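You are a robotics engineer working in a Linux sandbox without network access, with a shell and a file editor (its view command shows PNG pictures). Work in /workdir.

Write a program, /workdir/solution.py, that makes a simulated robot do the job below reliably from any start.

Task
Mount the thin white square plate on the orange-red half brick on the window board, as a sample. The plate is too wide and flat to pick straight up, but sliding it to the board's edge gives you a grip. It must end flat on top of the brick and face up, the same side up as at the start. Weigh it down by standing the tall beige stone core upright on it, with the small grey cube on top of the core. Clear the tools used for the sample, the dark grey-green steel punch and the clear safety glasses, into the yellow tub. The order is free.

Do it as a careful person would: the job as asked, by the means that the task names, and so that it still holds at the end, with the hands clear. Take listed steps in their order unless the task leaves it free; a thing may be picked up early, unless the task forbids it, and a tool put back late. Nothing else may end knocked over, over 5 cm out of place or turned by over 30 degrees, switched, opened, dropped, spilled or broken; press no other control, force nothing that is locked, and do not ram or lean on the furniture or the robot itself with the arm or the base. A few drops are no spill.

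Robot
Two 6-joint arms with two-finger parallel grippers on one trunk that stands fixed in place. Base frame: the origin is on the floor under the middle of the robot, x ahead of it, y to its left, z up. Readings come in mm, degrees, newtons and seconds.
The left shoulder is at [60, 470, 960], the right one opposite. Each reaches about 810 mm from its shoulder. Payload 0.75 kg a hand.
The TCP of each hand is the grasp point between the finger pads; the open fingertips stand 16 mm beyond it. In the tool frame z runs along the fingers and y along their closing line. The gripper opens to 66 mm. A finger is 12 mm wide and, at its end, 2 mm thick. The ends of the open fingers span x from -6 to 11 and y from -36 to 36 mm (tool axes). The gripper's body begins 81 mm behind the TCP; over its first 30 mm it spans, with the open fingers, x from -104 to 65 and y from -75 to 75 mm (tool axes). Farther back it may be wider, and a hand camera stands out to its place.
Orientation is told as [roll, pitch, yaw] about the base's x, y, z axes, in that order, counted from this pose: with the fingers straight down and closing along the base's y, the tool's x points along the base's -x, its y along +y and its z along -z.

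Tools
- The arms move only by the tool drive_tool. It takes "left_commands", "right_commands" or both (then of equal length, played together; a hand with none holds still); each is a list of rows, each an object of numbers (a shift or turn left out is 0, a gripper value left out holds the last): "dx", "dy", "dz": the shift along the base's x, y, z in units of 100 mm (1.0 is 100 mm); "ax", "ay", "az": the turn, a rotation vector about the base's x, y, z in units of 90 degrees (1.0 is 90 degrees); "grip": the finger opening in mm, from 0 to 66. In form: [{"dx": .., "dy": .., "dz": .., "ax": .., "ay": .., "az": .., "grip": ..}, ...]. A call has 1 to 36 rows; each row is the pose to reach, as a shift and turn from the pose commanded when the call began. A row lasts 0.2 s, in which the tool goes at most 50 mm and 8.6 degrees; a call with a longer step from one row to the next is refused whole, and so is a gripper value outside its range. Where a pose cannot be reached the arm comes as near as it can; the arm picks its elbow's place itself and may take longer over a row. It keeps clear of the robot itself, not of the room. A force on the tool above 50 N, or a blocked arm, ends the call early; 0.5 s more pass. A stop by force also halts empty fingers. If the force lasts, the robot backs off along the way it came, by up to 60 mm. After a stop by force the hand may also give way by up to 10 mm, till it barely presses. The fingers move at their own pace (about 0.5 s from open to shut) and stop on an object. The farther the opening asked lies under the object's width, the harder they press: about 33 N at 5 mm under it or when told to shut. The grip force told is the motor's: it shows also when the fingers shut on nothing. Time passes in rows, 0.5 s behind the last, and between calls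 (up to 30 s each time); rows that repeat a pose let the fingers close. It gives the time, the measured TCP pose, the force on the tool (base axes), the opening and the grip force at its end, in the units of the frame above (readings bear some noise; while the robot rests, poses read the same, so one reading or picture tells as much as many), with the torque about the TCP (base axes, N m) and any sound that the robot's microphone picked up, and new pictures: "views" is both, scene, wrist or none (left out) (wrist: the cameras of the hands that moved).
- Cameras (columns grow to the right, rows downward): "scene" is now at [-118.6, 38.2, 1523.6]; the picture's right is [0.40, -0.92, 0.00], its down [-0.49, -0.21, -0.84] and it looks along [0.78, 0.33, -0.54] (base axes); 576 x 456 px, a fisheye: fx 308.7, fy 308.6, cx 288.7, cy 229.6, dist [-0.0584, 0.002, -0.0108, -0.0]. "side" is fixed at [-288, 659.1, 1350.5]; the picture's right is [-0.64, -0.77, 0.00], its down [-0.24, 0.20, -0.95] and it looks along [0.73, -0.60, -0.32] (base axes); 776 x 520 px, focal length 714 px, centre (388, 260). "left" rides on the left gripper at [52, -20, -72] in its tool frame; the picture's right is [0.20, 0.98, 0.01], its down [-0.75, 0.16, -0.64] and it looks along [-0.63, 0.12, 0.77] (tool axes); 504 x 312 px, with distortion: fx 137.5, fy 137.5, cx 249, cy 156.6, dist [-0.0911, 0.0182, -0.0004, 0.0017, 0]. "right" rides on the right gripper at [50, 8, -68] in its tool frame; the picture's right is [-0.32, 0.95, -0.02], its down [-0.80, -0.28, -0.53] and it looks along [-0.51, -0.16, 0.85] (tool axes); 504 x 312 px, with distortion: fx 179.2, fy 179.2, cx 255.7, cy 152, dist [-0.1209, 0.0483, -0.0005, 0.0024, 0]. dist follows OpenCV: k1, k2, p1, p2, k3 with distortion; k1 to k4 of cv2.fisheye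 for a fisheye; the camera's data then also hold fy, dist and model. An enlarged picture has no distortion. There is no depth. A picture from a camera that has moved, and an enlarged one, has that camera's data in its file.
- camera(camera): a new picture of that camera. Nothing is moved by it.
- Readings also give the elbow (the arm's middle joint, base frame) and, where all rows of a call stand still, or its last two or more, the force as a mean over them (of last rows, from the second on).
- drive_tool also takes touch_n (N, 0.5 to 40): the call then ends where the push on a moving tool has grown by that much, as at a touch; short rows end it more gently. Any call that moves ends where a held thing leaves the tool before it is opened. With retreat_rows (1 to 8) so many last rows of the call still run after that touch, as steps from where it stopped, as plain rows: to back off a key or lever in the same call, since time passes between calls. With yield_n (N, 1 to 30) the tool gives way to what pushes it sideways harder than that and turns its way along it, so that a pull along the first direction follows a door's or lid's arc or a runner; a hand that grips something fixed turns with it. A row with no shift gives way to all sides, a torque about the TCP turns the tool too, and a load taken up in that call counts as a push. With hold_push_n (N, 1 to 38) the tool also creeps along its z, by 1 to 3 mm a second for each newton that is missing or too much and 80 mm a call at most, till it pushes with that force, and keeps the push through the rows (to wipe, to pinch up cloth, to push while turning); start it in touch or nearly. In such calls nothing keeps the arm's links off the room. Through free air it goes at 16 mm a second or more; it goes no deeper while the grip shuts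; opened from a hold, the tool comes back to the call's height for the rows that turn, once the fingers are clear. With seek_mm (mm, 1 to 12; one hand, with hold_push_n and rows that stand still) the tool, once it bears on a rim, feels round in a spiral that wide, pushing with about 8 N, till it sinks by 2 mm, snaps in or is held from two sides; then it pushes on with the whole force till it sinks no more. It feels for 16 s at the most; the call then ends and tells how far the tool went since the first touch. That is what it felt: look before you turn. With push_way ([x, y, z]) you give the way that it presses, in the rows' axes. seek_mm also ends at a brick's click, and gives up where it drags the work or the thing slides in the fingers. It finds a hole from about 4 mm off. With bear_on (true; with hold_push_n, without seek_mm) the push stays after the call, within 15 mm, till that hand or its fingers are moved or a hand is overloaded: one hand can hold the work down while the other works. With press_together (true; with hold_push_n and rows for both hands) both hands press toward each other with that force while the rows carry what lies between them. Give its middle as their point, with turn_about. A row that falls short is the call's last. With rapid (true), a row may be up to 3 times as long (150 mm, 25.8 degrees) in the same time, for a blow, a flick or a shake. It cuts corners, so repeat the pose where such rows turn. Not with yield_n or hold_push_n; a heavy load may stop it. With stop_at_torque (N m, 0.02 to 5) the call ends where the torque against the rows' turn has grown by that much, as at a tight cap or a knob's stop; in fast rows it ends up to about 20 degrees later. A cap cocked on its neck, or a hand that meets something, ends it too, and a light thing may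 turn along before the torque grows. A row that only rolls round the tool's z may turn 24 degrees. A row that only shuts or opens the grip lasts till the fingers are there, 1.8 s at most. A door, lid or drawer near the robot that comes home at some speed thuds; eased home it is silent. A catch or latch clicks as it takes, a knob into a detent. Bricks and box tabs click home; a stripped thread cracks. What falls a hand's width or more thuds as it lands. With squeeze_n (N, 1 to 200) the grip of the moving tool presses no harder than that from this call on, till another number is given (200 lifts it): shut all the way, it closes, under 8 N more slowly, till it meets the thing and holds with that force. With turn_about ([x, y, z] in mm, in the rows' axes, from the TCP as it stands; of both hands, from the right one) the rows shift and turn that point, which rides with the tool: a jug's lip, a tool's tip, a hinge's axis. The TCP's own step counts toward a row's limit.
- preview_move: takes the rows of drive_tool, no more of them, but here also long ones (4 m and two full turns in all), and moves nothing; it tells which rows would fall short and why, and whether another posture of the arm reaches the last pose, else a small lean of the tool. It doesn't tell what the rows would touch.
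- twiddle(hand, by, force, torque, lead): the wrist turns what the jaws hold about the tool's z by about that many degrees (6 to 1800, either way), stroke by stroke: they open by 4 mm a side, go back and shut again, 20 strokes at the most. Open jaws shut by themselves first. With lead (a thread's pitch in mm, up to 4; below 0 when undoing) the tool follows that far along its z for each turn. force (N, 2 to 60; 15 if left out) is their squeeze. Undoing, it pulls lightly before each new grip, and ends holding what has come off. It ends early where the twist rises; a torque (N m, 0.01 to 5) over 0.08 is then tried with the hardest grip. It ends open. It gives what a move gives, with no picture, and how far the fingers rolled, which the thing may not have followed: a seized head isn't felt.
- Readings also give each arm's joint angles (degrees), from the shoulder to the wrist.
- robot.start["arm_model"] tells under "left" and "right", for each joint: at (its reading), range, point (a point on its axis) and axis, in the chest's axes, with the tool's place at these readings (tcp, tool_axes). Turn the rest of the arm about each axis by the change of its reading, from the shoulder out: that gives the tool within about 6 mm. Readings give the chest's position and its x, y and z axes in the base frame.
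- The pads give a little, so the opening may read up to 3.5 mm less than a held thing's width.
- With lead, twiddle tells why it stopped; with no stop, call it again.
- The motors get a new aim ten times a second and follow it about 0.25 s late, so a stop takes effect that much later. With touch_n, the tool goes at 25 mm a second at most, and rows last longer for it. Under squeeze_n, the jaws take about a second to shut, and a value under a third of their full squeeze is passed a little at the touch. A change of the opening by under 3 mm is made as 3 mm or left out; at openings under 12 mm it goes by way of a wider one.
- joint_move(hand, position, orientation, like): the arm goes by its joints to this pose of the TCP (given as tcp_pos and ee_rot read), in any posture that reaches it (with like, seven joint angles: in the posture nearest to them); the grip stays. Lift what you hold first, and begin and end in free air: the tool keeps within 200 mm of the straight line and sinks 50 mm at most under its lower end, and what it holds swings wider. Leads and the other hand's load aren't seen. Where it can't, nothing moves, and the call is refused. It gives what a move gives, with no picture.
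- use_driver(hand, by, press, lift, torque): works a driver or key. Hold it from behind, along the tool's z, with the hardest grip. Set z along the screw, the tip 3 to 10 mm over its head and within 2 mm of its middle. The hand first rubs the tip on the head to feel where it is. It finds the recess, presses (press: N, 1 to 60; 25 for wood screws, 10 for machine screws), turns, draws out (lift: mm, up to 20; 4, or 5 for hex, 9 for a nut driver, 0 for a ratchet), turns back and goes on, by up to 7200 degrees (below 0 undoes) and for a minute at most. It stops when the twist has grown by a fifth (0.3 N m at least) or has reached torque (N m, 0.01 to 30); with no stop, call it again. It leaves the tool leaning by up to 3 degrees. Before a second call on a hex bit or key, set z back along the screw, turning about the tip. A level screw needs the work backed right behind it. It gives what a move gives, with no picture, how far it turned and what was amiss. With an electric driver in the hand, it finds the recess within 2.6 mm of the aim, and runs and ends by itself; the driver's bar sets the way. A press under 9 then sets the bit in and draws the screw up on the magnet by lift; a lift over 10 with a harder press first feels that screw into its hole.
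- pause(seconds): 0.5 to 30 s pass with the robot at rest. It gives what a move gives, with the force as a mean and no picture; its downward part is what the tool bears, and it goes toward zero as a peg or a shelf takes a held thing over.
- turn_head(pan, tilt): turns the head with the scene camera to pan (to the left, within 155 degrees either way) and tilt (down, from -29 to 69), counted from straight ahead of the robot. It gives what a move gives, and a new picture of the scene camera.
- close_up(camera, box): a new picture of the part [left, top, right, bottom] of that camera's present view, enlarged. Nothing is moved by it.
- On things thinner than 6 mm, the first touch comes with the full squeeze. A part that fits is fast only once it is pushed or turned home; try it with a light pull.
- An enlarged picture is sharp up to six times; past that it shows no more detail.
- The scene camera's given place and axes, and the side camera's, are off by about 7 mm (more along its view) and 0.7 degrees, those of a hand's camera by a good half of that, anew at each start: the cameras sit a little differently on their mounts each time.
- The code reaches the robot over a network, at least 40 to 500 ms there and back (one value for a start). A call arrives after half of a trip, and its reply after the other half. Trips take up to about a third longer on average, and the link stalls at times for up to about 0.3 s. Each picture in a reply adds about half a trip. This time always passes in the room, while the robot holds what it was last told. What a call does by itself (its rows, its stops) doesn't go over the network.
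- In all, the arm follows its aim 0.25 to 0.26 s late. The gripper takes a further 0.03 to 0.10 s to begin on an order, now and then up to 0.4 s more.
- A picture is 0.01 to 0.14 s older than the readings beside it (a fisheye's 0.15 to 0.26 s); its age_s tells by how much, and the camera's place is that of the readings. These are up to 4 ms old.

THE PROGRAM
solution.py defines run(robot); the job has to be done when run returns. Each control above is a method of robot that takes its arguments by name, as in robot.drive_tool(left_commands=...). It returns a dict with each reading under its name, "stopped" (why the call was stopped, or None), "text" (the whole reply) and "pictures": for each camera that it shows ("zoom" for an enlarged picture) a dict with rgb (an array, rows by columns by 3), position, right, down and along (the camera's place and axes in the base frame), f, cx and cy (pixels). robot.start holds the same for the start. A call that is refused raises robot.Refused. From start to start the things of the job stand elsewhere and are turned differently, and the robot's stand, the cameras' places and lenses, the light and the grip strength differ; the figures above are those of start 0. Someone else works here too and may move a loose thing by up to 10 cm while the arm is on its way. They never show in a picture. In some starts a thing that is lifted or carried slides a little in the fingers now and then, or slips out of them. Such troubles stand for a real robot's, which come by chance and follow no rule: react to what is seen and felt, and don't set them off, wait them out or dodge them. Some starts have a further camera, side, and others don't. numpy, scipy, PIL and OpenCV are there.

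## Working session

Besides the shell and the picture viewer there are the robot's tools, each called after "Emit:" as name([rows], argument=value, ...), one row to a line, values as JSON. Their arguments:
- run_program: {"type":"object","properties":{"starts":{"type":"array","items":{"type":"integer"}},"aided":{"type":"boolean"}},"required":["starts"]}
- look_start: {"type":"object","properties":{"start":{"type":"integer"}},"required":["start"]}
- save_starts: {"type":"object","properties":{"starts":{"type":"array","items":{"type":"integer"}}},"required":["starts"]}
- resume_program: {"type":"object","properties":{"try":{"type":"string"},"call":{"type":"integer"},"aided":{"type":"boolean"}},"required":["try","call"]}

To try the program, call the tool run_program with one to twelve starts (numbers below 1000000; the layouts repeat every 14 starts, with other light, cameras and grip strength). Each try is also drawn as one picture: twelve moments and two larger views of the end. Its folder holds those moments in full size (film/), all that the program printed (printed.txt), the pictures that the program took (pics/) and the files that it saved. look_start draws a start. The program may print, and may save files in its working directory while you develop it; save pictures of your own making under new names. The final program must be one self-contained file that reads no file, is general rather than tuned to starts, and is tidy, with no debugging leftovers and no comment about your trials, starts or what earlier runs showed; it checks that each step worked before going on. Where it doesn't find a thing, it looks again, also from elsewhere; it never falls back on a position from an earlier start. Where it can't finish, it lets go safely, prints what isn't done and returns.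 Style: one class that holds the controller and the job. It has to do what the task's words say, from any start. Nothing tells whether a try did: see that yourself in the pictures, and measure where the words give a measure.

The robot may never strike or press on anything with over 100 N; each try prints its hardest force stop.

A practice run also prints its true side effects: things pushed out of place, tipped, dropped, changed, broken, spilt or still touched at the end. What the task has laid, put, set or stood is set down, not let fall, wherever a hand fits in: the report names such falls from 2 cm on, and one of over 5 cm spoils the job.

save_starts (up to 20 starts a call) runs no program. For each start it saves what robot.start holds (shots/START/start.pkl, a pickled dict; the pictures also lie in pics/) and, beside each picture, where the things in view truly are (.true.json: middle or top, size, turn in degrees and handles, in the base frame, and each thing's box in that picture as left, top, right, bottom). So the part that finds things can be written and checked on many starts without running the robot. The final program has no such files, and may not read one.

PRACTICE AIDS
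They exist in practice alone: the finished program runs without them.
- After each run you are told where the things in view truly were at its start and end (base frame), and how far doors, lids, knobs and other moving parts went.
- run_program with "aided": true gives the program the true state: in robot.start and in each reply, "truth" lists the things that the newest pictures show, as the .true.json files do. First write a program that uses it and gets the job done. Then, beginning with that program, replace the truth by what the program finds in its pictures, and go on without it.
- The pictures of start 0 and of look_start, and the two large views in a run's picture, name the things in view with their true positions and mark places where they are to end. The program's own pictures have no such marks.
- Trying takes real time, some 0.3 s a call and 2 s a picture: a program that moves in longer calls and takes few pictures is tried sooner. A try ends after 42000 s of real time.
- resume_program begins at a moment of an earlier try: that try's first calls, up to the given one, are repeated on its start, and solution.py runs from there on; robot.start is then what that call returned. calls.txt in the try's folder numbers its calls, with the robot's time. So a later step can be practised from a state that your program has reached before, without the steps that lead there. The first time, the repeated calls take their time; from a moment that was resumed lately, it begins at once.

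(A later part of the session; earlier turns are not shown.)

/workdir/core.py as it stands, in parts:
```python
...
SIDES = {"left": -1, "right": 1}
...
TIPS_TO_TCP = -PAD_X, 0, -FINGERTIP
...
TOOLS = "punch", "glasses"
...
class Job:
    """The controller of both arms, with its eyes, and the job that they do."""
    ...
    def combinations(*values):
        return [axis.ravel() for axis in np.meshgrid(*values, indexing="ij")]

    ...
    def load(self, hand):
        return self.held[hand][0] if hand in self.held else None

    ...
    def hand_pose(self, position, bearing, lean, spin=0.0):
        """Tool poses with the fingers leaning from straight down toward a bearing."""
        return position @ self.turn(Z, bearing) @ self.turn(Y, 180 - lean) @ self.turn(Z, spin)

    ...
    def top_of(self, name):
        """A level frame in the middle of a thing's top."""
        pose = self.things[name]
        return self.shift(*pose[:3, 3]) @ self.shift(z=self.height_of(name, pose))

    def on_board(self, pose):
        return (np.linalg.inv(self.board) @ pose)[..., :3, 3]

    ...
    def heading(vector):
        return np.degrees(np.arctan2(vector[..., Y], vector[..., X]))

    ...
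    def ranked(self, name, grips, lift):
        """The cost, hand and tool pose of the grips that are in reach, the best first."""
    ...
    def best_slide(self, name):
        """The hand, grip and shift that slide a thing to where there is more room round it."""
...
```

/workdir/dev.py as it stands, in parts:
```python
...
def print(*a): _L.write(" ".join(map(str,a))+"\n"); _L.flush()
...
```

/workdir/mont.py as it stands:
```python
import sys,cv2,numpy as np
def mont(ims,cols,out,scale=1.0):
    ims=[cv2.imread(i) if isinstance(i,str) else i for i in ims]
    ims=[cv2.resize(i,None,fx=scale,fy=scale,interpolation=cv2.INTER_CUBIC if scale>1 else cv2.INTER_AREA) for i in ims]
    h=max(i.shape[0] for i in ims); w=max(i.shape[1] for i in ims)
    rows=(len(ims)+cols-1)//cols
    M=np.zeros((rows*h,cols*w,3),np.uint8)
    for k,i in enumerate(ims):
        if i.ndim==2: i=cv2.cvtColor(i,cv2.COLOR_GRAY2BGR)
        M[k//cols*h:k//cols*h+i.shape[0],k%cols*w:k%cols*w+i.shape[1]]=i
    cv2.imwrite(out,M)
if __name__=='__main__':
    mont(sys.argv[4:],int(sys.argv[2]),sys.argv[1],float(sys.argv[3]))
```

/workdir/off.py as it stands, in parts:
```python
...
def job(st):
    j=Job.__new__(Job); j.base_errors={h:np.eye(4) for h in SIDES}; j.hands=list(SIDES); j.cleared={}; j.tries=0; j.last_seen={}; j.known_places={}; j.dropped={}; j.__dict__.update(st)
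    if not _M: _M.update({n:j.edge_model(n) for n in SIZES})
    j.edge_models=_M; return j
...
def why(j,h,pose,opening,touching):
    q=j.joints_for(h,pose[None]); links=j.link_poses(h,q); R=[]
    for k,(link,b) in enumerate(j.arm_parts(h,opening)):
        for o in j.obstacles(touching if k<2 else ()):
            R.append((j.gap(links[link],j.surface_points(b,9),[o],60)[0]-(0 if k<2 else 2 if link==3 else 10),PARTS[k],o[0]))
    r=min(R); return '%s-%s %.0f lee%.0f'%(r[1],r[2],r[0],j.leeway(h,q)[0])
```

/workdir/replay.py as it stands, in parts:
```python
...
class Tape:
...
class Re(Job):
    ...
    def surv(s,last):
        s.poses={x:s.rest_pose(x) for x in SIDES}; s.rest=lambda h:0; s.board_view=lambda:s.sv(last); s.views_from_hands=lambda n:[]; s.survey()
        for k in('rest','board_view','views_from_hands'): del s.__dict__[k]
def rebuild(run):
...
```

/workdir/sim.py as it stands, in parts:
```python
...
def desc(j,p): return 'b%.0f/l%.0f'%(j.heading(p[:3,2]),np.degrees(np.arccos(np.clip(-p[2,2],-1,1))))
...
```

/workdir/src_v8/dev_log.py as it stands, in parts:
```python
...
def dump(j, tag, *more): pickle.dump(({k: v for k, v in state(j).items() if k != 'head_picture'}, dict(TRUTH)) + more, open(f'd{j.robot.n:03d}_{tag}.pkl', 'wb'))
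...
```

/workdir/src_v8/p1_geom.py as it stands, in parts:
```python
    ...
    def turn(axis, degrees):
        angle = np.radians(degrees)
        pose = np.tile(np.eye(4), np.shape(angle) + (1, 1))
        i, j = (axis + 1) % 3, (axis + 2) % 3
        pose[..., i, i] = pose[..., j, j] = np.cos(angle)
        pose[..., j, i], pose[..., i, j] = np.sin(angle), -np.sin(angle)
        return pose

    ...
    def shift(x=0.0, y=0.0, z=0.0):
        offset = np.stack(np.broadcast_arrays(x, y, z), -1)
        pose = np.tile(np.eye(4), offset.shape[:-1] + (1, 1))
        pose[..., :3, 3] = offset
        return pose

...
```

```bash
cd /workdir && cat replay.py; cat t42.py; cat src/p0_head.py; tail -30 runs/033_start70200/calls.txt | cut -c1-150
```

```text
"""Rebuilds a Job's knowledge from the pictures of an unaided try."""
from off import *
import json,os
class Tape:
    class Refused(Exception): pass
    def __init__(s,run):
        s.d=f'runs/{run}'; C=[l.split() for l in open(s.d+'/calls.txt')]
        P=[p for p in sorted(glob.glob(s.d+'/pics/*.png'),key=lambda p:int(p.split('/')[-1].split('_')[0])) if not p.split('/')[-1].startswith('000')]
        at=[int(c[0]) for c in C if c[3] in('camera','close_up','turn_head')]; s.P=dict(zip(at,P)); s.kind={k:p.split('_')[-1][:-4] for k,p in s.P.items()}
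    def file(s,p): return dict(json.load(open(p[:-4]+'.json')),rgb=cv2.imread(p)[:,:,::-1].copy())
    def pic(s,k): return s.file(s.P[k])
class Re(Job):
    def read_pose(s,h): return s.poses[h]
    def opening(s,h): return s.w[h]
    def at(s,k):
        h=s.tape.kind[k]; s.poses={x:s.rest_pose(x) for x in SIDES}; s.poses[h]=s.told_pose(s.tape.pic(k))@np.linalg.inv(s.mounts[h]); s.goals={x:s.read_joints(x) for x in SIDES}; return h
    def hv(s,k):
        h=s.at(k); s.tape.camera=lambda camera:{'pictures':{h:s.tape.pic(k)}}; return s.hand_view(h)
    def sv(s,last,points=None):
        ks=[last]
        while s.tape.kind.get(ks[0]-1)=='zoom': ks.insert(0,ks[0]-1)
        if points is None: points=s.apply(s.board,s.corners((-60,WORK_SPAN[0],0),(BOARD_DEPTH,WORK_SPAN[1],260)))
        local=s.apply(np.linalg.inv(s.told_pose(s.head_picture)@s.mount_errors['scene']),points)
        return s.join([s.tape.pic(k) for k in ks],local[:,:2]/local[:,2:])
    def both(s,k): v=s.hv(k); return [s.sv(k-1),v]
    def surv(s,last):
        s.poses={x:s.rest_pose(x) for x in SIDES}; s.rest=lambda h:0; s.board_view=lambda:s.sv(last); s.views_from_hands=lambda n:[]; s.survey()
        for k in('rest','board_view','views_from_hands'): del s.__dict__[k]
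def rebuild(run):
    t=Tape(run); f=f'v/re_{run}.pkl'
    if os.path.exists(f): j=job(pickle.load(open(f,'rb'))); j.__class__=Re; j.tape=j.robot=t; return j
    t.start=pickle.load(open('shots/%s/start.pkl'%run.split('start')[1],'rb'))
    j=Job(t); j.__class__=Re; j.tape=t; j.w={h:66 for h in SIDES}; j.poses={h:j.rest_pose(h) for h in SIDES}
    ks=sorted(t.P); j.head_picture=t.pic(ks[0]); hs=[k for k in ks if t.kind[k] in SIDES][:16]
    j.draw_back=lambda h:0; t.turn_head=lambda **k:{'pictures':{'scene':j.head_picture}}
    j.scene_view=lambda p:j.sv(max(k for k in ks if k<hs[0]),p); j.views_from_hands=lambda n:[j.hv(k) for k in hs]
    j.calibrate()
    for k in('draw_back','scene_view','views_from_hands'): del j.__dict__[k]
    pickle.dump({k:v for k,v in j.__dict__.items() if k not in('tape','robot','edge_models')},open(f,'wb')); return j
from replay import *
if not os.path.exists('v/s68.pkl'):
    j=rebuild('029_start68'); K=j.tape.kind; S=[k for k in K if K[k]=='zoom' and k+1 not in K]; print(S)
    j.surv(S[1]); j.things['plate']=j.top_of('brick')@j.shift(z=4.5); j.cleared={n:j.shift(z=60)@j.turn(Y,90) for n in TOOLS}; j.surv(351)
    pickle.dump({k:v for k,v in j.__dict__.items() if k not in('tape','robot','edge_models')},open('v/s68.pkl','wb'))
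j=job(pickle.load(open('v/s68.pkl','rb'))); j.__class__=Re; j.tape=j.robot=Tape('029_start68')
print({n:j.on_board(p).round() for n,p in j.things.items()})
v=j.both(358); p=j.things['cube']; _,j.things['cube']=j.confirm('cube',p,j.evidence_near('cube',p,v))
j.w['left']=62; v0=j.hv(368); h='left'; g=j.tool(h); print('grip',j.on_board(g),j.joints(h),'b%.0f l%.0f'%(j.heading(g[:3,2]),np.degrees(np.arccos(-g[2,2]))))
im0=draw(j,v0,{'cube':j.things['cube']})
j.held[h]='cube',j.in_hand('cube',g,j.things.pop('cube')); j.w[h]=39; ih0=j.held[h][1]
v=j.both(376); t=j.tool(h); before=t@ih0; j.refit_load(h,v); p=t@j.held[h][1]
print('tool',j.on_board(t),j.joints(h),'b%.0f l%.0f'%(j.heading(t[:3,2]),np.degrees(np.arccos(-t[2,2]))),'cube',j.on_board(p),'slid',*j.difference(before,p),[['%.2f'%j.confirm('cube',q,[e])[0] for e in j.evidence_near('cube',p,v)] for q in (before,p)])
for ih in(ih0,j.held[h][1]): print(j.best_place(h,'cube',ih,'core',j.goal(h),least=-2)[0])
a,b=[draw(j,x,{'cube':p,'core':j.things['core']},out=draw(j,x,{'cube':before},(0,0,255))) for x in v]
u=j.project(v[0],[p[:3,3]])[0].astype(int); a=np.pad(a,((300,300),(300,300),(0,0)))[u[1]+190:u[1]+410,u[0]+190:u[0]+410]
cv2.imwrite('v/t.png',np.hstack([im0[:,100:500],cv2.resize(a,None,fx=2,fy=2),b[:,100:500]]))
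"""Mounts the plate on the brick, weighs it down with core and cube, and clears the tools away.

Lengths are in mm and angles in degrees. Poses are 4 x 4 matrices in the base frame, or stacks of
them. A thing's frame lies in its middle. The board's frame lies in the right front corner of its
top, with x toward the window and y along the front edge.
"""
import itertools
import operator

import cv2
import numpy as np
from scipy.optimize import least_squares
from scipy.sparse.csgraph import dijkstra
from scipy.spatial import ConvexHull
from scipy.spatial.transform import Rotation

X, Y, Z = range(3)
FIRST = operator.itemgetter(0)

# The arms.
SIDES = {"left": -1, "right": 1}
SHOULDERS = {"left": (60, 470, 960), "right": (60, -470, 960)}
UPPER_ARM, FOREARM, HAND = (59.55, 0, 300), 300, 199.7
JOINT_LIMITS = np.array([[-150, -95, 25, -173, 8, -173], [150, 69, 168, 173, 125, 173]])
JOINT_LEVERS = np.array([9, 9, 7, 3, 3.5, 2])
FOLDED = np.array([0.0, -35, 100, 0, 105, 0])
FULL_OPENING = 66
FINGERTIP = 16
PAD_X = 2.5
TIPS_TO_TCP = -PAD_X, 0, -FINGERTIP
REST_X, REST_Z = 160, 1150
OWN_TABLE = (-600, -620, 700), (180, 620, 836)
# The detour that it is worth to avoid passing an obstacle with only so much room.
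TOLLS = {25: 0, 16: 400, 10: 1200, 4: 5000}
# The gravity torque in N m against which a shoulder is still sure to rise.
MOST_STRAIN = 10.3
# How far a moving hand may hang below its aim, per kg of load.
SAG = 25
# First guess of each joint's lag while its angle falls and rises: at no load, and per N m.
LAGS = np.array([[(0.17, 0), (0.4, 0.35), (0.3, 0.2), (0.3, 0.7), (0.4, 1.0), (0.5, 0)],
                 [(-0.17, 0), (-0.3, 0.08), (-0.2, 0.07), (-0.3, 0.7), (-0.4, 1.0), (-0.5, 0)]])

# Where the search for the board begins.
USUAL_BOARD_HEIGHT = 865
SPACE_AHEAD = (210, -480, USUAL_BOARD_HEIGHT), (620, 620, USUAL_BOARD_HEIGHT + 150)

# The room, as boxes in the board's frame.
BOARD_DEPTH, WORK_SPAN = 255, (60, 860)
ROOM = {"board": ((0, -150, -600), (500, 1150, 0)),
        "window": ((254, -150, -50), (600, 1200, 1200)),
        "right wall": ((40, -1200, -600), (600, 40, 1200)),
        "right reveal": ((170, -150, -50), (600, 90, 1200)),
        "left wall": ((40, 1060, -600), (600, 2000, 1200)),
        "laser level": ((20, 840, -50), (300, 1100, 290))}
UNSURVEYED = (-10, 0, 0), (300, 1100, 150)

# The things: size, weight in kg, and colour with its spread. A colour is log(red / green),
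# log(blue / green) and log(green), each less the board's.
SIZES = {"tub": (149, 149, 130), "brick": (70, 100, 62), "plate": (86, 86, 9),
         "core": (56, 56, 145), "punch": (182, 24, 21), "glasses": (132, 37, 38),
         "cube": (40, 40, 40)}
WEIGHTS = {"plate": 0.06, "core": 0.63, "punch": 0.35, "glasses": 0.03, "cube": 0.13}
COLOURS = {"tub": ((0.15, -0.66, 0.05), (0.08, 0.25, 0.6)),
           "brick": ((0.35, -0.33, 0.05), (0.1, 0.15, 0.45)),
           "plate": ((-0.03, 0.08, 0.75), (0.08, 0.1, 0.35)),
           "core": ((0.08, -0.15, 0.15), (0.06, 0.08, 0.45)),
           "punch": ((-0.09, 0.04, -0.2), (0.05, 0.07, 0.35)),
           "glasses": ((-0.06, 0.1, 0.3), (0.05, 0.08, 0.5)),
           "cube": ((-0.03, 0.02, -0.05), (0.05, 0.07, 0.4))}
TUB_FOOT_RADIUS, TUB_WALL = 61, 3
# Half of the least turn that leaves a thing looking the same, and the rolls at which it can rest.
SWINGS = {"tub": 0, "brick": 90, "plate": 45, "core": 90, "punch": 180, "glasses": 180, "cube": 45}
ROLLS = {"core": (0, 90), "glasses": (0, 90, 180, 270)}
TOOLS = "punch", "glasses"
SUPPORTS = {"plate": "brick", "core": "plate", "cube": "core"}
# The opening before a grip, the least width of a good grip, and its force in N.
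GRIPS = {"plate": (66, 3, 200), "core": (66, 48, 200), "punch": (40, 15, 200),
         "glasses": (51, 14, 15), "cube": (62, 33, 25)}

ORDER = TOOLS + tuple(SUPPORTS)
DRAG_OPENING, DRAG_FORCE = 28, 9
RUN_UP = 9
RELAY_SPOT = 110, 390
MOST_TRIES, MOST_LOOKS = 12, 6

# The finder.
GOOD_SCORE, FAIR_SCORE, POOR_SCORE, NEUTRAL_SCORE = 0.33, 0.28, 0.2, 0.13
SCORE_FACTORS = {"glasses": 0.82}
# How far a held thing may slide, lengthwise and crosswise, how far it may swing, and how much
# better it has to fit there to count as slid.
SLIDES = {"plate": ((28, 24), 30, 1.2), "core": ((64, 16), 12, 1.05), "punch": ((48, 24), 30, 1.2),
          "glasses": ((44, 24), 30, 1.2), "cube": ((14, 14), 30, 1.35)}
EDGE_BINS = 12
UNSEEN = 0.2


class Job:
    """The controller of both arms, with its eyes, and the job that they do."""

    class Setback(Exception):
        """A step didn't go as planned."""

    def __init__(self, robot):
        self.robot = robot
        self.reading = robot.start
        self.head_picture = robot.start["pictures"]["scene"]
        self.mounts = {hand: np.linalg.inv(self.read_pose(hand))
                       @ self.told_pose(robot.start["pictures"][hand]) for hand in SIDES}
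        self.mount_errors = {camera: np.eye(4) for camera in ("scene", *SIDES)}
        self.joint_errors = {hand: np.zeros(6) for hand in SIDES}
        self.base_errors = {hand: np.eye(4) for hand in SIDES}
        self.aims = {hand: self.read_pose(hand) for hand in SIDES}
        self.lags = {hand: LAGS.copy() for hand in SIDES}
        self.goals = {hand: self.read_joints(hand) for hand in SIDES}
        self.slack = {hand: np.ones(6) for hand in SIDES}
        self.trim = np.zeros(3)
        self.edge_models = {name: self.edge_model(name) for name in SIZES}
        self.board = self.shift(z=USUAL_BOARD_HEIGHT)
        self.board_colours = {}
        self.things = {}
        self.last_seen = {}
        self.held = {}
        self.hands = list(SIDES)
        self.cleared = {}
        self.dropped = {}
        self.last_grip = None
        self.nudges = 0
        self.tries = 0
        self.known_places = {}

349 874.9 s close_up
350 875.1 s close_up
351 875.5 s close_up
352 888.2 s close_up
353 888.5 s close_up
354 888.7 s close_up
355 899.9 s close_up
356 900.2 s close_up
357 900.5 s close_up
358 913.4 s close_up
359 913.6 s close_up
360 913.9 s close_up
361 926.6 s close_up
362 926.9 s close_up
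363 927.2 s close_up
364 941.2 s close_up
365 941.5 s close_up
366 941.8 s close_up
367 955.6 s close_up
368 955.9 s close_up
369 956.2 s close_up
370 969.6 s close_up
371 969.9 s close_up
372 970.2 s close_up
373 984.1 s close_up
374 984.4 s close_up
375 984.6 s close_up
376 998.5 s close_up
377 998.8 s close_up
378 999.0 s close_up
```

Emit:
save_starts(starts=[70200])

```text
shots/70200: start.pkl, pics/000_scene.true.json, pics/000_right.true.json, pics/000_left.true.json, pics/000_side.true.json
```

```bash
cd /workdir && cat src/p3_move.py
```

```text
    # ---------------------------------------------------------------- keeping clear

    @staticmethod
    def surface_points(block, spacing):
        """A grid of points on the faces of a block of eight corners."""
        block = block.reshape(2, 2, 2, 3)
        lengths = [np.linalg.norm(np.diff(block, axis=axis), axis=-1).max() for axis in range(3)]
        weights = [np.linspace((1, 0), (0, 1), int(length / spacing) + 2) for length in lengths]
        grid = np.einsum("ai,bj,ck,ijkl->abcl", *weights, block)
        outer = np.ones(grid.shape[:3], bool)
        outer[1:-1, 1:-1, 1:-1] = False
        return grid[outer]

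    def tub_content(self):
        return {name: self.floor_of("tub") @ pose for name, pose in self.cleared.items()
                if "tub" in self.things}

    def obstacles(self, ignore=()):
        """Name, pose and half size of all that an arm may meet."""
        boxes = [("table", np.eye(4), OWN_TABLE)]
        boxes += [(name, self.board, box) for name, box in ROOM.items()]
        if not self.things:
            boxes.append(("things", self.board, UNSURVEYED))
        found = [(name, frame @ self.shift(*np.mean(box, 0)), np.ptp(box, axis=0) / 2)
                 for name, frame, box in boxes]
        found += [(name, pose, np.array(SIZES[name]) / 2)
                  for name, pose in {**self.things, **self.tub_content()}.items()]
        return [obstacle for obstacle in found if obstacle[0] not in ignore]

    def gap(self, poses, points, obstacles, enough=40):
        """For each pose, the least distance from its points to the obstacles, up to enough."""
        gaps = np.full(len(poses), float(enough))
        middle = points.mean(0)
        radius = np.linalg.norm(points - middle, axis=1).max()
        for name, pose, half in obstacles:
            local = np.linalg.inv(pose) @ poses
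            near = self.distance(name, half, self.apply(local, [middle]))[:, 0] - radius < gaps
            if near.any():
                distances = self.distance(name, half, self.apply(local[near], points))
                gaps[near] = np.minimum(gaps[near], distances.min(1))
        return gaps

    @staticmethod
    def distance(name, half, points):
        """The signed distance of points in an obstacle's frame from its surface."""
        x, y, z = np.moveaxis(points, -1, 0)
        if name == "core":
            beyond = [np.hypot(x, y) - half[X]]
        elif name == "punch":
            beyond = [np.abs(x) - half[X], np.hypot(y, z) - np.interp(x, (-91, -52), (3, 12))]
        elif name == "tub":
            radius = np.interp(z, (-half[Z], half[Z]), (TUB_FOOT_RADIUS, half[X]))
            beyond = [np.abs(np.hypot(x, y) - radius + TUB_WALL / 2) - TUB_WALL / 2]
        else:
            beyond = [np.abs(x) - half[X], np.abs(y) - half[Y]]
        beyond = np.array(beyond + [np.abs(z) - half[Z]])
        return np.sqrt((np.maximum(beyond, 0) ** 2).sum(0)) + np.minimum(beyond.max(0), 0)

    def thing_points(self, name):
        if name == "glasses":
            half = np.array(SIZES[name]) / 2
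            return self.surface_points(self.corners(-half, half), 12)
        points = self.edge_models[name][0]
        return points[::len(points) // 250 + 1]

    def leeway(self, hand, joints):
        """How far postures are from the nearest joint limit."""
        angles = joints - self.joint_errors[hand]
        return np.minimum(angles - JOINT_LIMITS[0], JOINT_LIMITS[1] - angles).min(-1)

    def clearance(self, hand, joints, opening=None, touching=()):
        """The room round the arm in each posture. Fingers and load may touch some obstacles."""
        links = self.link_poses(hand, joints)
        everything, others = self.obstacles(), self.obstacles(touching)
        parts = self.arm_parts(hand, self.opening(hand) if opening is None else opening)
        gaps = [self.gap(links[3], self.surface_points(block, 9), others) for _, block in parts[:2]]
        for link, block in parts[2:]:
            spacing, padding = (16, 2) if link == 3 else (30, 10)
            points = self.surface_points(block, spacing)
            gaps.append(self.gap(links[link], points, everything, 40 + padding) - padding)
        if hand in self.held and opening is None:
            name, in_hand = self.held[hand]
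            sagged = self.shift(z=-SAG * WEIGHTS[name]) @ links[3] @ in_hand
            gaps.append(self.gap(sagged, self.thing_points(name), others))
        return np.min(gaps, 0)

    @staticmethod
    def difference(start, end):
        """The shift and the turn, as a rotation vector, that lead from poses to other poses."""
        turn = Rotation.from_matrix(end[..., :3, :3] @ np.swapaxes(start[..., :3, :3], -1, -2))
        return end[..., :3, 3] - start[..., :3, 3], turn.as_rotvec(degrees=True)

    def line(self, start, end, spacing=8):
        """Poses along the straight way between two poses."""
        offset, turn = self.difference(start, end)
        count = int(max(np.linalg.norm(offset), 3 * np.linalg.norm(turn)) / spacing) + 2
        shares = np.linspace(0, 1, count)[:, None]
        poses = self.shift(*(start[:3, 3] + shares * offset).T)
        turns = Rotation.from_rotvec(shares * turn, degrees=True)
        poses[:, :3, :3] = turns.as_matrix() @ start[:3, :3]
        return poses

    def between(self, hand, start, end):
        """Postures from one to another: a load goes straight if it can, else by the joints."""
        if hand in self.held:
            line = self.line(*self.tool_pose(hand, np.array([start, end])))
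            path = np.vstack([start, self.postures(hand, line[1:-1], start, self.load(hand)), end])
            if np.abs(np.diff(path, axis=0)).max() < 12 and self.leeway(hand, path).min() > 0:
                return path
        return np.linspace(start, end, int(np.abs((end - start) * JOINT_LEVERS).sum() / 14) + 2)

    def vias(self, hand, ends):
        """Clear postures to pass between two others: raised, drawn back or folded ones."""
        direct = self.between(hand, *ends)
        anchors = self.tool_pose(hand, direct[[0, len(direct) // 4, len(direct) // 2, -1]])
        back, up = self.combinations((-80, -40, 0, 22, 50, 110, 180), (0, 30, 65, 100, 135, 200))
        poses = [*(self.shift(-back, 0, up)[:, None] @ anchors), anchors @ self.shift(z=-70)]
        vias = self.postures(hand, np.vstack(poses), ends[0], self.load(hand))
        if hand not in self.held:
            folded = np.tile(FOLDED, (16, 1))
            folded[:, 0], folded[:, 5] = self.combinations((*ends[:, 0], 45, 80),
                                                           (*ends[:, 5], 0, 120))
            vias = np.vstack([vias, folded])
        vias = vias[self.leeway(hand, vias) > 4]
        return vias[self.clearance(hand, vias) > 10]

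    def too_heavy(self, hand, path):
        """Tells whether the shoulder would have to rise on a path where it can't."""
        strained = self.strain(hand, path[1:], self.load(hand)) > MOST_STRAIN + 0.2
        return np.minimum(np.diff(path[:, 1]), 0)[strained].sum() < -0.7

    def hazards(self, hand, nodes):
        """For each pair of postures, how much the way between them is over things or the edge."""
        spots = self.on_board(self.tool_pose(hand, nodes))
        x, y, _ = np.linspace(spots[:, None], spots, 7).reshape(-1, 3).T
        room = self.gap(self.board @ self.shift(x, y), np.array([(0, 0, 5)]),
                        self.obstacles((*ROOM, "table", "tub")))
        hazards = (np.maximum(120 - x, 0) / 50) ** 2 + (40 - room) / 8
        return hazards.reshape(7, len(nodes), -1).mean(0)

    def toll(self, hand, leg, ends, at_ends):
        """What a leg costs for being tight. Near the route's ends it may be as tight as they."""
        room = self.clearance(hand, leg)
        away = np.linalg.norm((leg[:, None] - ends) * JOINT_LEVERS, axis=-1)
        for margin, toll in () if self.too_heavy(hand, leg) else TOLLS.items():
            if (room >= np.minimum((at_ends - 2 + margin * away / 250).min(1), margin)).all():
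                return toll
        return np.inf

    def route(self, hand, goal):
        """The legs of a short, clear way to a posture. A load keeps over bare board if it can."""
        ends, legs = np.array([self.goal(hand), goal]), {}
        nodes, at_ends = np.vstack([ends, self.vias(hand, ends)]), self.clearance(hand, ends)
        weights = 1 + self.hazards(hand, nodes) if hand in self.held else 1
        costs = 30 + weights * np.linalg.norm((nodes[:, None] - nodes) * JOINT_LEVERS, axis=-1)
        while True:
            lengths, previous = dijkstra(costs, indices=0, return_predecessors=True)
            if np.isinf(lengths[1]) or at_ends[1] < -3:
                raise self.Setback(f"the {hand} arm has no clear way")
            chain = [1]
            while chain[0] != 0:
                chain.insert(0, previous[chain[0]])
            pairs = list(zip(chain, chain[1:]))
            new = next((pair for pair in pairs if pair not in legs), None)
            if new is None:
                return [legs[pair] for pair in pairs]
            legs[new] = self.between(hand, *nodes[list(new)])
            costs[new] += self.toll(hand, legs[new], ends, at_ends)

    # ---------------------------------------------------------------- moving

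    def load(self, hand):
        return self.held[hand][0] if hand in self.held else None

    def joint_loads(self, hand, joints, load):
        """For each joint, 1 and gravity's torque about it in N m: what its lag depends on."""
        upper, fore, wrist, tool = self.link_poses(hand, joints)
        masses = [(0.9, fore), (0.8, wrist), (0.35 + WEIGHTS.get(load, 0), tool)]
        axes = [(upper, Y, 0), (upper, Y, 1), (fore, Y, 1), (fore, X, SIDES[hand]), (wrist, Y, 1),
                (tool, Z, 0)]
        loads = np.ones(np.shape(joints) + (2,))
        for joint, (link, axis, sign) in enumerate(axes):
            lever = sum(mass * (at - link)[..., :3, 3] for mass, at in masses[joint // 2:])
            torque = np.cross(lever, (0, 0, -9.81e-3))
            loads[..., joint, 1] = sign * (torque * link[..., :3, axis]).sum(-1)
        return loads

    def strain(self, hand, joints, load):
        """Gravity's torque on the shoulder. A load counts for more as the elbow gets straight."""
        stretch = np.maximum(56 - joints[..., 2], 0) / 4
        return self.joint_loads(hand, joints, load)[..., 1, 1] + stretch * WEIGHTS.get(load, 0)

    def postures(self, hand, poses, start, load):
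        """Joint angles for tool poses, coming from a start with a load.

        Where the shoulder would have to rise and can't, the hand swings about the vertical instead.
        """
        joints = self.joints_for(hand, poses)
        stuck = (self.strain(hand, start, load) > MOST_STRAIN) & (joints[..., 1] < start[..., 1])
        if not stuck.any():
            return joints
        local = np.linalg.inv(self.base_errors[hand]) @ poses
        tcp, along = local[..., :3, 3] - SHOULDERS[hand], HAND * local[..., :3, Z]
        elbow = self.turn(Y, start[..., 1])[..., :3, :3] @ UPPER_ARM
        drop = np.clip((elbow - tcp + along)[..., Z], -FOREARM, FOREARM)
        crook = self.corner(*np.linalg.norm([tcp[..., :2], along[..., :2]], axis=-1),
                            elbow[..., X] + np.sqrt(FOREARM ** 2 - drop ** 2))
        bearing = self.heading(tcp) + SIDES[hand] * np.sign(start[..., 3] - 15) * crook
        place = self.shift(*np.moveaxis(poses[..., :3, 3], -1, 0))
        swung = place @ self.turn(Z, bearing - self.heading(along)) @ np.linalg.inv(place) @ poses
        return np.where(stuck[..., None], self.joints_for(hand, swung), joints)

    def send(self, hand, aims, **options):
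        """Commands tool poses in turn, with more rows where a step is too long for one."""
        poses = [self.aims[hand]]
        for aim in aims:
            offset, turn = self.difference(poses[-1], aim)
            too_long = np.linalg.norm(offset) > 49 or np.linalg.norm(turn) > 8
            poses += list(self.line(poses[-1], aim, 22)[1:]) if too_long else [aim]
        poses = np.array(poses[1:])
        while len(poses):
            offsets, turns = self.difference(self.aims[hand], poses[:36])
            fits = np.linalg.norm(np.diff(turns, axis=0), axis=1) < 8.5
            count = 1 + int(np.cumprod(fits).sum())
            rows = [dict(zip(("dx", "dy", "dz", "ax", "ay", "az"), map(float, row)))
                    for row in np.c_[offsets / 100, turns / 90][:count]]
            self.aims[hand], poses = poses[count - 1], poses[count:]
            self.drive(hand, rows, **options)

    def drive(self, hand, rows, **options):
        """Sends rows. After a stop, the arm is aimed anew at where it has got to."""
        self.reading = self.robot.drive_tool(**{f"{hand}_commands": rows}, **options)
        reason = self.reading["stopped"]
        if reason:
            self.goals[hand], self.slack[hand] = self.read_joints(hand), np.full(6, 0.5)
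            self.trim = np.zeros(3)
            self.aims[hand] = self.aim_for(hand, self.goal(hand))
            self.attempt(self.reset_aim, hand)
            raise self.Setback(f"the {hand} arm was stopped: {reason}")

    def goal(self, hand):
        """The posture that an arm was last meant to take."""
        return self.goals[hand] + self.joint_errors[hand]

    def follow(self, hand, path, pace):
        """Moves along postures at up to pace mm a row."""
        offsets, turns = self.difference(*self.tool_pose(hand, np.array([path[:-1], path[1:]])))
        steps = np.max([np.linalg.norm(offsets, axis=1), 5.5 * np.linalg.norm(turns, axis=1),
                        4 * np.abs(np.diff(path, axis=0)).max(1)], 0)
        marks = np.r_[0, np.cumsum(steps + 1e-6)]
        times = np.linspace(0, 1, int(1.5 * marks[-1] / pace) + 3)[1:]
        eased = marks[-1] * times ** 2 * (3 - 2 * times)
        targets = np.transpose([np.interp(eased, marks, angles) for angles in path.T])
        self.send(hand, [self.aim_for(hand, target) for target in targets])

    def aim_for(self, hand, joints):
        """Makes a posture the arm's goal, and gives the pose to command: ahead by each joint's lag.

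        A joint's slack goes from 0, while its angle falls, to 1, while it rises.
        """
        slack, load = self.slack[hand], self.load(hand)
        slack[:] = np.clip(slack + (joints - self.goal(hand)) * JOINT_LEVERS / 1.2, 0, 1)
        if self.strain(hand, joints, load) > MOST_STRAIN + 0.2:
            slack[1] = 1
        self.goals[hand] = joints - self.joint_errors[hand]
        falling, rising = (self.lags[hand] * self.joint_loads(hand, joints, load)).sum(-1)
        pose = self.tool_pose(hand, self.goals[hand] - falling - slack * (rising - falling))
        return np.linalg.inv(self.base_errors[hand]) @ self.shift(*self.trim) @ pose

    def learn_lags(self, hand):
        """Corrects the lags by what the arm, in free air, misses its goal by."""
        loads, slack = self.joint_loads(hand, self.goal(hand), self.load(hand)), self.slack[hand]
        miss = np.clip(self.joints(hand) - self.goal(hand), -1.5, 1.5) * [slack == 0, slack == 1]
        self.lags[hand] += 0.5 * loads * (miss / (loads ** 2).sum(1))[..., None]

    def miss(self, hand, pose):
        """How far the tool is from a pose, mm and degrees added up."""
        offset, turn = self.difference(self.tool(hand), pose)
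        return np.linalg.norm(offset) + np.linalg.norm(turn)

    def glide(self, hand, pose, pace=10):
        """Moves the tool straight to a pose."""
        start = self.goal(hand)
        line = self.line(self.tool_pose(hand, start), pose)
        path = np.vstack([start, self.postures(hand, line[1:], start, self.load(hand))])
        if np.abs(np.diff(path, axis=0)).max() > 25:
            raise self.Setback(f"the {hand} arm can't go straight there")
        self.follow(hand, path, pace)

    def close_in(self, hand, poses):
        """Glides through poses, trimming its aim by what it misses them by."""
        for pose in poses:
            for _ in range(3):
                self.glide(hand, pose)
                miss = (pose - self.tool(hand))[:3, 3]
                self.trim = np.clip(self.trim + 0.75 * miss, -12, 12)
                left = np.linalg.norm([miss[X], miss[Y], min(miss[Z], 0)])
                if left < 2.5:
                    break
            if left > 7:
                raise self.Setback(f"something is in the {hand} hand's way")

    @staticmethod
    def overtravel(hand, pose, force):
        """How far below a pose the soft arm has to aim to press down with a force in N."""
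        reach = np.linalg.norm(pose[..., :2, 3] - SHOULDERS[hand][:2], axis=-1)
        return 1.5 + force * (reach / 640) ** 2

    def feel(self, hand, pose, above=7, below=16):
        """Lowers the tool in small steps from above a pose till it bears on something."""
        self.close_in(hand, self.shift(z=np.array([above + 11, above])) @ pose)
        firm = self.overtravel(hand, pose, 3.5)
        for height in np.arange(above, -below - firm, -max(0.7 * firm, 2.5))[1:]:
            self.glide(hand, self.shift(z=height) @ pose)
            reached = self.tool(hand)[Z, 3] - pose[Z, 3]
            if reached - height > firm + (2 if reached > 3 else 0):
                return
        raise self.Setback(f"the {hand} hand met nothing to bear on")

    def steps_beside_things(self, hand, leg):
        """How many postures of a leg would keep a load clear of the things, had it slid down."""
        name, in_hand = self.held[hand]
        slid = self.shift(z=-SIZES[name][Z] / 2) @ self.tool_pose(hand, leg) @ in_hand
        room = self.gap(slid, self.thing_points(name), self.obstacles((*ROOM, "table")))
        return int(np.cumprod(room > min(2, room[0] - 2)).sum())

    def travel(self, hand, pose, stop_short=False):
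        """Moves the tool to a pose by a clear way, or stops short of taking a load over a thing."""
        self.trim = np.zeros(3)
        for leg in self.route(hand, self.postures(hand, pose, self.goal(hand), self.load(hand))):
            steps = self.steps_beside_things(hand, leg) if stop_short else len(leg)
            if steps > 1:
                self.follow(hand, leg[:steps], 24 if hand in self.held else 40)
                self.learn_lags(hand)
            if steps < len(leg):
                break

    def set_fingers(self, hand, opening, **options):
        self.drive(hand, [{"grip": float(opening)}] * 2, **options)

    def rest_pose(self, hand):
        return (self.shift(REST_X, SHOULDERS[hand][Y], REST_Z) @ self.turn(Z, -70 * SIDES[hand])
                @ self.turn(Y, 180))

    def reset_aim(self, hand):
        """Commands the present aim outright, so that later rows count from a known pose."""
        aim = self.aims[hand]
        attitude = Rotation.from_matrix((aim @ self.turn(Y, 180))[:3, :3])
        angles = attitude.as_euler("xyz", degrees=True)
        self.reading = self.robot.joint_move(
            hand=hand, position=aim[:3, 3].tolist(), orientation=angles.tolist(),
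            like=list(self.reading[f"{hand}_joint angles"]))

    def draw_back(self, hand):
        """Brings a hand to rest while the room is unknown: toward the trunk, then sideways."""
        tool = self.tool(hand)
        self.glide(hand, self.shift(REST_X - tool[X, 3], 0, REST_Z - tool[Z, 3]) @ tool, 40)
        self.reset_aim(hand)
        self.glide(hand, self.rest_pose(hand), 40)

    def rest(self, hand):
        """Takes an arm out of the head camera's way."""
        if self.miss(hand, self.rest_pose(hand)) > 40:
            self.travel(hand, self.rest_pose(hand))
            self.reset_aim(hand)
```

```bash
cd /workdir && cat > t45.py <<'E'
from replay import *
if not os.path.exists('v/s70200.pkl'):
    j=rebuild('033_start70200'); K=j.tape.kind; S=[k for k in K if K[k]=='zoom' and k+1 not in K]; print(S)
    j.surv(S[1]); print({n:j.on_board(p).round() for n,p in j.things.items()})
    j.surv(S[2]); print({n:j.on_board(p).round() for n,p in j.things.items()})
    j.things['plate']=j.top_of('brick')@j.shift(z=4.5); j.things['core']=j.top_of('plate')@j.shift(z=72.5)
    for n in TOOLS: j.things.pop(n,None)
    j.cleared={n:j.shift(z=60)@j.turn(Y,90) for n in TOOLS}; j.surv(378)
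    pickle.dump({k:v for k,v in j.__dict__.items() if k not in('tape','robot','edge_models')},open('v/s70200.pkl','wb'))
j=job(pickle.load(open('v/s70200.pkl','rb'))); j.__class__=Re; j.tape=j.robot=Tape('033_start70200')
print({n:(j.on_board(p).round(), round(j.heading(p[:,0])-j.heading(j.board[:,0]))) for n,p in j.things.items()})
print(j.board.round(2))
E
time python t45.py; grep -n "def arm_parts" -A32 src/p1_geom.py src/p2_see.py src/p4_calib.py | cut -d- -f3- | head -60; cat sim.py; cat par.sh
```

```text
[10, 55, 67, 109, 156, 209, 231, 272, 297, 378]
{'tub': array([164., 657.,  65.]), 'brick': array([ 46., 210.,  31.]), 'plate': array([114., 335.,   4.]), 'core': array([166., 239.,  72.]), 'punch': array([117., 496.,  10.]), 'glasses': array([ 42., 548.,  19.]), 'cube': array([212., 521.,  20.])}
{'tub': array([156., 630.,  65.]), 'brick': array([ 46., 210.,  31.]), 'plate': array([114., 335.,   4.]), 'core': array([166., 239.,  72.]), 'punch': array([116., 496.,  10.]), 'glasses': array([ 42., 547.,  19.]), 'cube': array([212., 521.,  20.])}
{'tub': (array([154., 628.,  65.]), 0), 'brick': (array([ 46., 210.,  31.]), -87), 'plate': (array([ 48., 210.,  66.]), -25), 'core': (array([ 44., 211., 144.]), 2), 'cube': (array([211., 522.,  20.]), 4)}
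[[   1.     0.     0.   333.9]
 [  -0.     1.     0.  -312. ]
 [   0.     0.     1.   872.1]
 [   0.     0.     0.     1. ]]
src/p1_geom.py:103:    def arm_parts(self, hand, opening):
        """The arm as blocks of eight corners, each with the number of its link; fingers first."""
        def finger(side, ends):
            return np.array([(PAD_X + x * width / 2, side * (opening / 2 + y * thickness), z)
                             for x in (-1, 1) for y in (0, 1) for z, width, thickness in ends])

        tip, knuckle, root = (FINGERTIP, 9, 3), (-44, 38, 29), (-70, 40, 29)
        lens = self.mounts[hand][:3, 3]
        blocks = [finger(side, ends)
                  for ends in ((knuckle, tip), (root, knuckle)) for side in (-1, 1)]
        blocks += [self.corners((-28, -72, -100), (32, 72, -70)),
                   self.corners((-112, -22, -138), (-30, 22, -97)),
                   self.corners(lens - (14, 13, 24), lens + (17, 13, 8)),
                   self.corners((-28, -25, -140), (28, 25, -100))]
        return [(3, block) for block in blocks] + [
            (2, self.corners((-22, -28, -22), (70, 28, 42))),
            (1, self.corners((-25, -32, -28), (290, 32, 28))),
            (0, self.corners((-25, -45, 0), (70, 45, 325)))]

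"""Offline kinematic test of planner + job logic: python sim.py first last [jitter]"""
from off import *
import builtins,core,traceback
WID={'plate':8,'core':55,'punch':23,'glasses':36,'cube':39}
import os; WAY=os.environ.get('WAY')
class R:
    class Refused(Exception): pass
def desc(j,p): return 'b%.0f/l%.0f'%(j.heading(p[:3,2]),np.degrees(np.arccos(np.clip(-p[2,2],-1,1))))
def wy(*a):
    w=why(*a).rsplit(" ",2); return w[0]+w[1] if int(w[1])<10 else ''
class Fake(Job):
    def read_joints(s,h): return s.goals[h]
    def opening(s,h): return s.w[h]
    def follow(s,h,path,pace):
        s.goals[h]=path[-1]-s.joint_errors[h]
        if WAY and pace>20 and len(path)>8 and s.clearance(h,path[3:-3]).min()<10: s.out+=' !%d'%s.clearance(h,path[3:-3]).min()
        if s.too_heavy(h,path): s.out+=' HEAVY'
        if WAY and s.load(h) and pace>20: s.out+=' ~%d,%d,%d'%tuple(s.on_board(s.tool_pose(h,path[-1])))
        if s.load(h)=='core':
            t=np.degrees(np.arccos(np.clip(np.abs((s.tool_pose(h,path)@s.held[h][1])[:,2,2]),0,1))).max()
            if t>6: s.out+=' tilt%.0f'%t
            if path[:,2].min()<42: s.out+=' elb%.0f'%path[:,2].min()
    def set_fingers(s,h,o,**k): s.w[h]=o or (WID[s.cur] if k or h in s.held else 0)
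    def reset_aim(s,h): pass
    def learn_lags(s,h): pass
    def board_view(s): return None
    def hand_view(s,h): return None
    def refit_load(s,h,v): n,ih=s.held[h]; s.held[h]=n,s.shift(s.rng.normal()*1.5,0,s.rng.normal()*1.5)@s.turn(Y,s.rng.normal())@ih
    def look_again(s,n,v):
        return False
    def evidence_near(s,*a): pass
    def check_still_there(s,*a): pass
    def confirm(s,n,p,e): return 1,s.shift(*s.rng.normal(size=2)*1.5)@p
    def survey(s):
        for h in SIDES: s.rest(h)
    def feel(s,h,pose,*a):
        s.glide(h,pose); n=s.held[h][0] if h in s.held else 'plate'; q=s.joints(h)
        s.out+=(' z%.0f s%.0f r%.0f'%(s.on_board(pose@s.held[h][1])[2],np.degrees(np.arcsin(np.clip((pose@s.held[h][1])[2,0],-1,1))),s.room_on_way_down(n,(pose@s.held[h][1])[None],('board',n),100,-9)[0]) if n in TOOLS else '')+' >%s %s e%.0f G%.1f'%(desc(s,pose),wy(s,h,pose,GRIPS[n][0] if h in s.held else 28,('board',n,'brick',SUPPORTS.get(n))),q[2],s.strain(h,q,s.load(h)))
    def slide(s,n):
        s.out+=' | SLIDE'; Job.slide(s,n); p=s.things[n]; p[2,3]=s.board[2,3]+s.height_of(n,p); s.out+=' to %s'%s.on_board(p)[:2].round()
    def take_hold(s,n,h,g):
        s.cur=n; q=s.joints_for(h,g); s.out+=' | %s %s %s %s e%.0f G%.1f'%(n[:3]+('%.0f'%s.on_board(g)[2] if n=='core' else ''),h[0],desc(s,g),wy(s,h,g,GRIPS[n][0],('board',n)),q[2],s.strain(h,q,n))+(' @%d,%d'%tuple(s.on_board(g)[:2]) if WAY else ''); return Job.take_hold(s,n,h,g)
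    def put(s,h,t):
        if t=='board': s.out+=' RELAY'
        Job.put(s,h,t)
    def push_plate(s,d):
        s.cur='plate'; s.out+=' | push'; Job.push_plate(s,d); d=s.plan[2][-1]; d=d-RUN_UP*d/np.linalg.norm(d); s.things['plate']=s.shift(*(s.rng.normal(size=2)*2))@s.things['plate']; s.out+=' %s %s %s %s'%(np.round(d).astype(int),s.plan[0][0],desc(s,s.plan[1]),wy(s,s.plan[0],s.plan[1],0,('board','plate')))
    def drag_plate(s,way):
        s.out+=' | drag'; Job.drag_plate(s,way); way=s.plan[2]; s.things['plate']=s.shift(*(way[-1]+s.rng.normal(size=2)*2+(2,0)))@s.things['plate']; s.out+=' %s'%np.round(way[-1]).astype(int)
    def best_touch(s,*a): s.plan=Job.best_touch(s,*a); return s.plan
def layouts():
    try: return pickle.load(open('layouts.pkl','rb'))
    except Exception:
        L=[]
        for c in CALS[1:7]+CALS[8:]:
            j,v,views,T=load(c); L.append((c[14:-8],j.board,j.mounts,{n:np.linalg.inv(j.board)@j.shift(0,0,j.board[2,3]+SIZES[n][2]/2-T[n][2,3])@T[n] for n in T}))
        pickle.dump(L,open('layouts.pkl','wb')); return L
def make(k,jit):
    L=layouts(); tag,board,mounts,T=L[k%len(L)]; rng=np.random.default_rng(k)
    j=job(dict(mounts=mounts,joint_errors={h:np.zeros(6) for h in SIDES},held={},nudges=0,trim=np.zeros(3),known_places={},rng=rng,w={h:66 for h in SIDES},out='',robot=R)); j.__class__=Fake
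    j.board=board if not jit else j.shift(rng.normal()*6,rng.normal()*10,rng.uniform(857,874)-865)@j.shift(z=865-L[(k//len(L)+k)%len(L)][1][2,3])@L[(k//len(L)+k)%len(L)][1]
    j.things={n:j.board@T[n] for n in T}
    def move(n,d,a):
        for _ in range(50):
            r=rng.uniform(*d); p=j.shift(*(j.turn(Z,rng.uniform(0,360))[:2,0]*r))@j.things[n]@j.turn(Z,rng.uniform(-a,a))
            if j.gap(p[None],j.thing_points(n),j.obstacles(('board',n)))[0]>12 and j.on_board(p)[0]>(60 if n=='tub' else 30) and j.on_board(p)[1]>170: j.things[n]=p; return
    if jit:
        for n in T: move(n,(0,12),45 if n in('plate','cube') else 10)
    if jit>1: n=list(T)[k%7]; move(n,(50,100),20); j.out+=' moved '+n
    j.goals={h:j.joints_for(h,j.rest_pose(h)) for h in SIDES}
    return tag,j
if __name__=='__main__':
  for k in range(int(sys.argv[1]),int(sys.argv[2])):
    tag,j=make(k,int(sys.argv[3])); t0=time.time()
    def pr(x): j.out+=' !!'+x[9:]
    core.print=pr; core.MOST_TRIES=8
    try: j.work()
    except Exception: print(traceback.format_exc()[-500:]); break
    print(k,'L'+tag,'OK' if all(j.is_done(n) for n in ORDER) else 'FAIL','%.0fs'%(time.time()-t0),(j.out if not WAY else ' '.join(w for w in j.out.split() if w[0] in '~|!@' or w[:3] in 'pun gla pla cor cub REL HEA til elb'.split()))[:700],flush=True)
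#!/bin/bash
# par.sh first last jitter : sim.py on both CPUs
export OMP_NUM_THREADS=1 OPENBLAS_NUM_THREADS=1; m=$(( ($1+$2)/2 ))
timeout 560 python sim.py $1 $m $3 > v/s1.txt 2>&1 & timeout 560 python sim.py $m $2 $3 > v/s2.txt 2>&1; wait; cat v/s1.txt v/s2.txt
real	1m4.779s
user	1m7.159s
sys	0m2.015s
```

```bash
cd /workdir && cat off.py | head -60; cat > t46.py <<'E'
from sim import *
import sys
def variant(askews,banks,heights):
    class V(Fake):
        def grips(self,name,pose,anywhere=False):
            if name!='cube' or not anywhere: return Job.grips(self,name,pose,anywhere)
            bearings=self.heading(pose[:,X])+np.arange(0,360,90)
            bearing,lean,askew,height,bank=self.combinations(bearings,np.arange(-60,61,15),askews,heights,banks)
            sine=np.sin(np.radians(lean))
            tips=self.shift(*pose[:3,3])@self.shift(z=height+5*np.abs(sine)-20)@self.turn(Z,bearing+askew)@self.shift(14*sine)@self.turn(X,bank)
            g=self.hand_pose(tips,0,lean)@self.shift(*TIPS_TO_TCP)
            s=self; s.info=np.c_[bearing,lean,askew,height,bank]; s.G=g
            return g,np.abs(np.abs(lean)-30)/25+(askew/7)**2+(bank/5)**2
    return V
VS={'now':Fake,'ask':variant(np.arange(-40,41,10),(0,),(11,)),'askh':variant(np.arange(-40,41,10),(0,),(11,22)),'bank':variant(np.arange(-30,31,10),(-15,0,15),(20,))}
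st=pickle.load(open('v/s70200.pkl','rb'))
for k,V in VS.items():
    j=job(dict(st)); j.__class__=V; j.w={h:66 for h in SIDES}; j.robot=R; j.tries=0
    t0=time.time()
    try:
        h,g,sh=j.best_slide('cube'); print(k,h,desc(j,g),sh.round(),why(j,h,g,62,('board','cube')), j.info[np.abs(j.G-g).sum((1,2)).argmin()] if k!='now' else '',time.time()-t0)
    except j.Setback as e: print(k,e,len(j.ranked('cube',j.grips('cube',j.things['cube'],True),0)))
E
python t46.py
```

```text
import pickle,time,glob,sys
from core import *
from mont import mont
np.set_printoptions(precision=1,suppress=True,linewidth=170)
_M={}
def job(st):
    j=Job.__new__(Job); j.base_errors={h:np.eye(4) for h in SIDES}; j.hands=list(SIDES); j.cleared={}; j.tries=0; j.last_seen={}; j.known_places={}; j.dropped={}; j.__dict__.update(st)
    if not _M: _M.update({n:j.edge_model(n) for n in SIZES})
    j.edge_models=_M; return j
def load(d):
    st,scene,views,T,lag=pickle.load(open(d,'rb')); j=job(st); j.board_colours={}
    for camera in ('scene','left','right'):
        plans = [j.board_plan(view) for view in views + [scene] if view["camera"] == camera]
        j.board_colours[camera] = np.median(np.vstack([j.log_image(plan, 1)[seen] for plan, seen in plans]), 0)
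    return j,scene,views,{n:j.shift(*T[n]['centre'])@j.turn(Z,T[n]['yaw']) for n in SIZES}
CALS=sorted(glob.glob('runs/*/cal.pkl'))
def draw(j,v,things,col=(0,255,0),out=None):
    if out is None: out=v['rgb'][:,:,::-1].copy(); out[~v['seen']]//=2
    for n,p in things.items():
        for u in j.project(v,j.outline(n,p,v)[0]): cv2.circle(out,(int(u[0]*8),int(u[1]*8)),5,col,-1,cv2.LINE_AA,3)
    return out
def loadd(f):
    d=pickle.load(open(f,'rb')); j=job(d[0]); T={n:j.shift(*d[1][n]['centre'])@j.turn(Z,d[1][n]['yaw']) for n in SIZES if n in d[1]}
    return (j,T)+tuple(d[2:])
PARTS='f f k k rail d405 cam motor wrist fore upper'.split()
def why(j,h,pose,opening,touching):
    q=j.joints_for(h,pose[None]); links=j.link_poses(h,q); R=[]
    for k,(link,b) in enumerate(j.arm_parts(h,opening)):
        for o in j.obstacles(touching if k<2 else ()):
            R.append((j.gap(links[link],j.surface_points(b,9),[o],60)[0]-(0 if k<2 else 2 if link==3 else 10),PARTS[k],o[0]))
    r=min(R); return '%s-%s %.0f lee%.0f'%(r[1],r[2],r[0],j.leeway(h,q)[0])
now no hand gets at the cube 0
ask left b42/l45 [-88. -78.] rail-tub 4 lee25 [181.8 -45.   40.   11.    0. ] 0.28378796577453613
askh left b32/l60 [-69. -79.] k-tub 3 lee29 [ 1.8 60.  30.  22.   0. ] 0.5931813716888428
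bank left b47/l47 [-88. -57.] f-window 8 lee24 [ 91.8  45.  -30.   20.  -15. ] 0.5791707038879395
```

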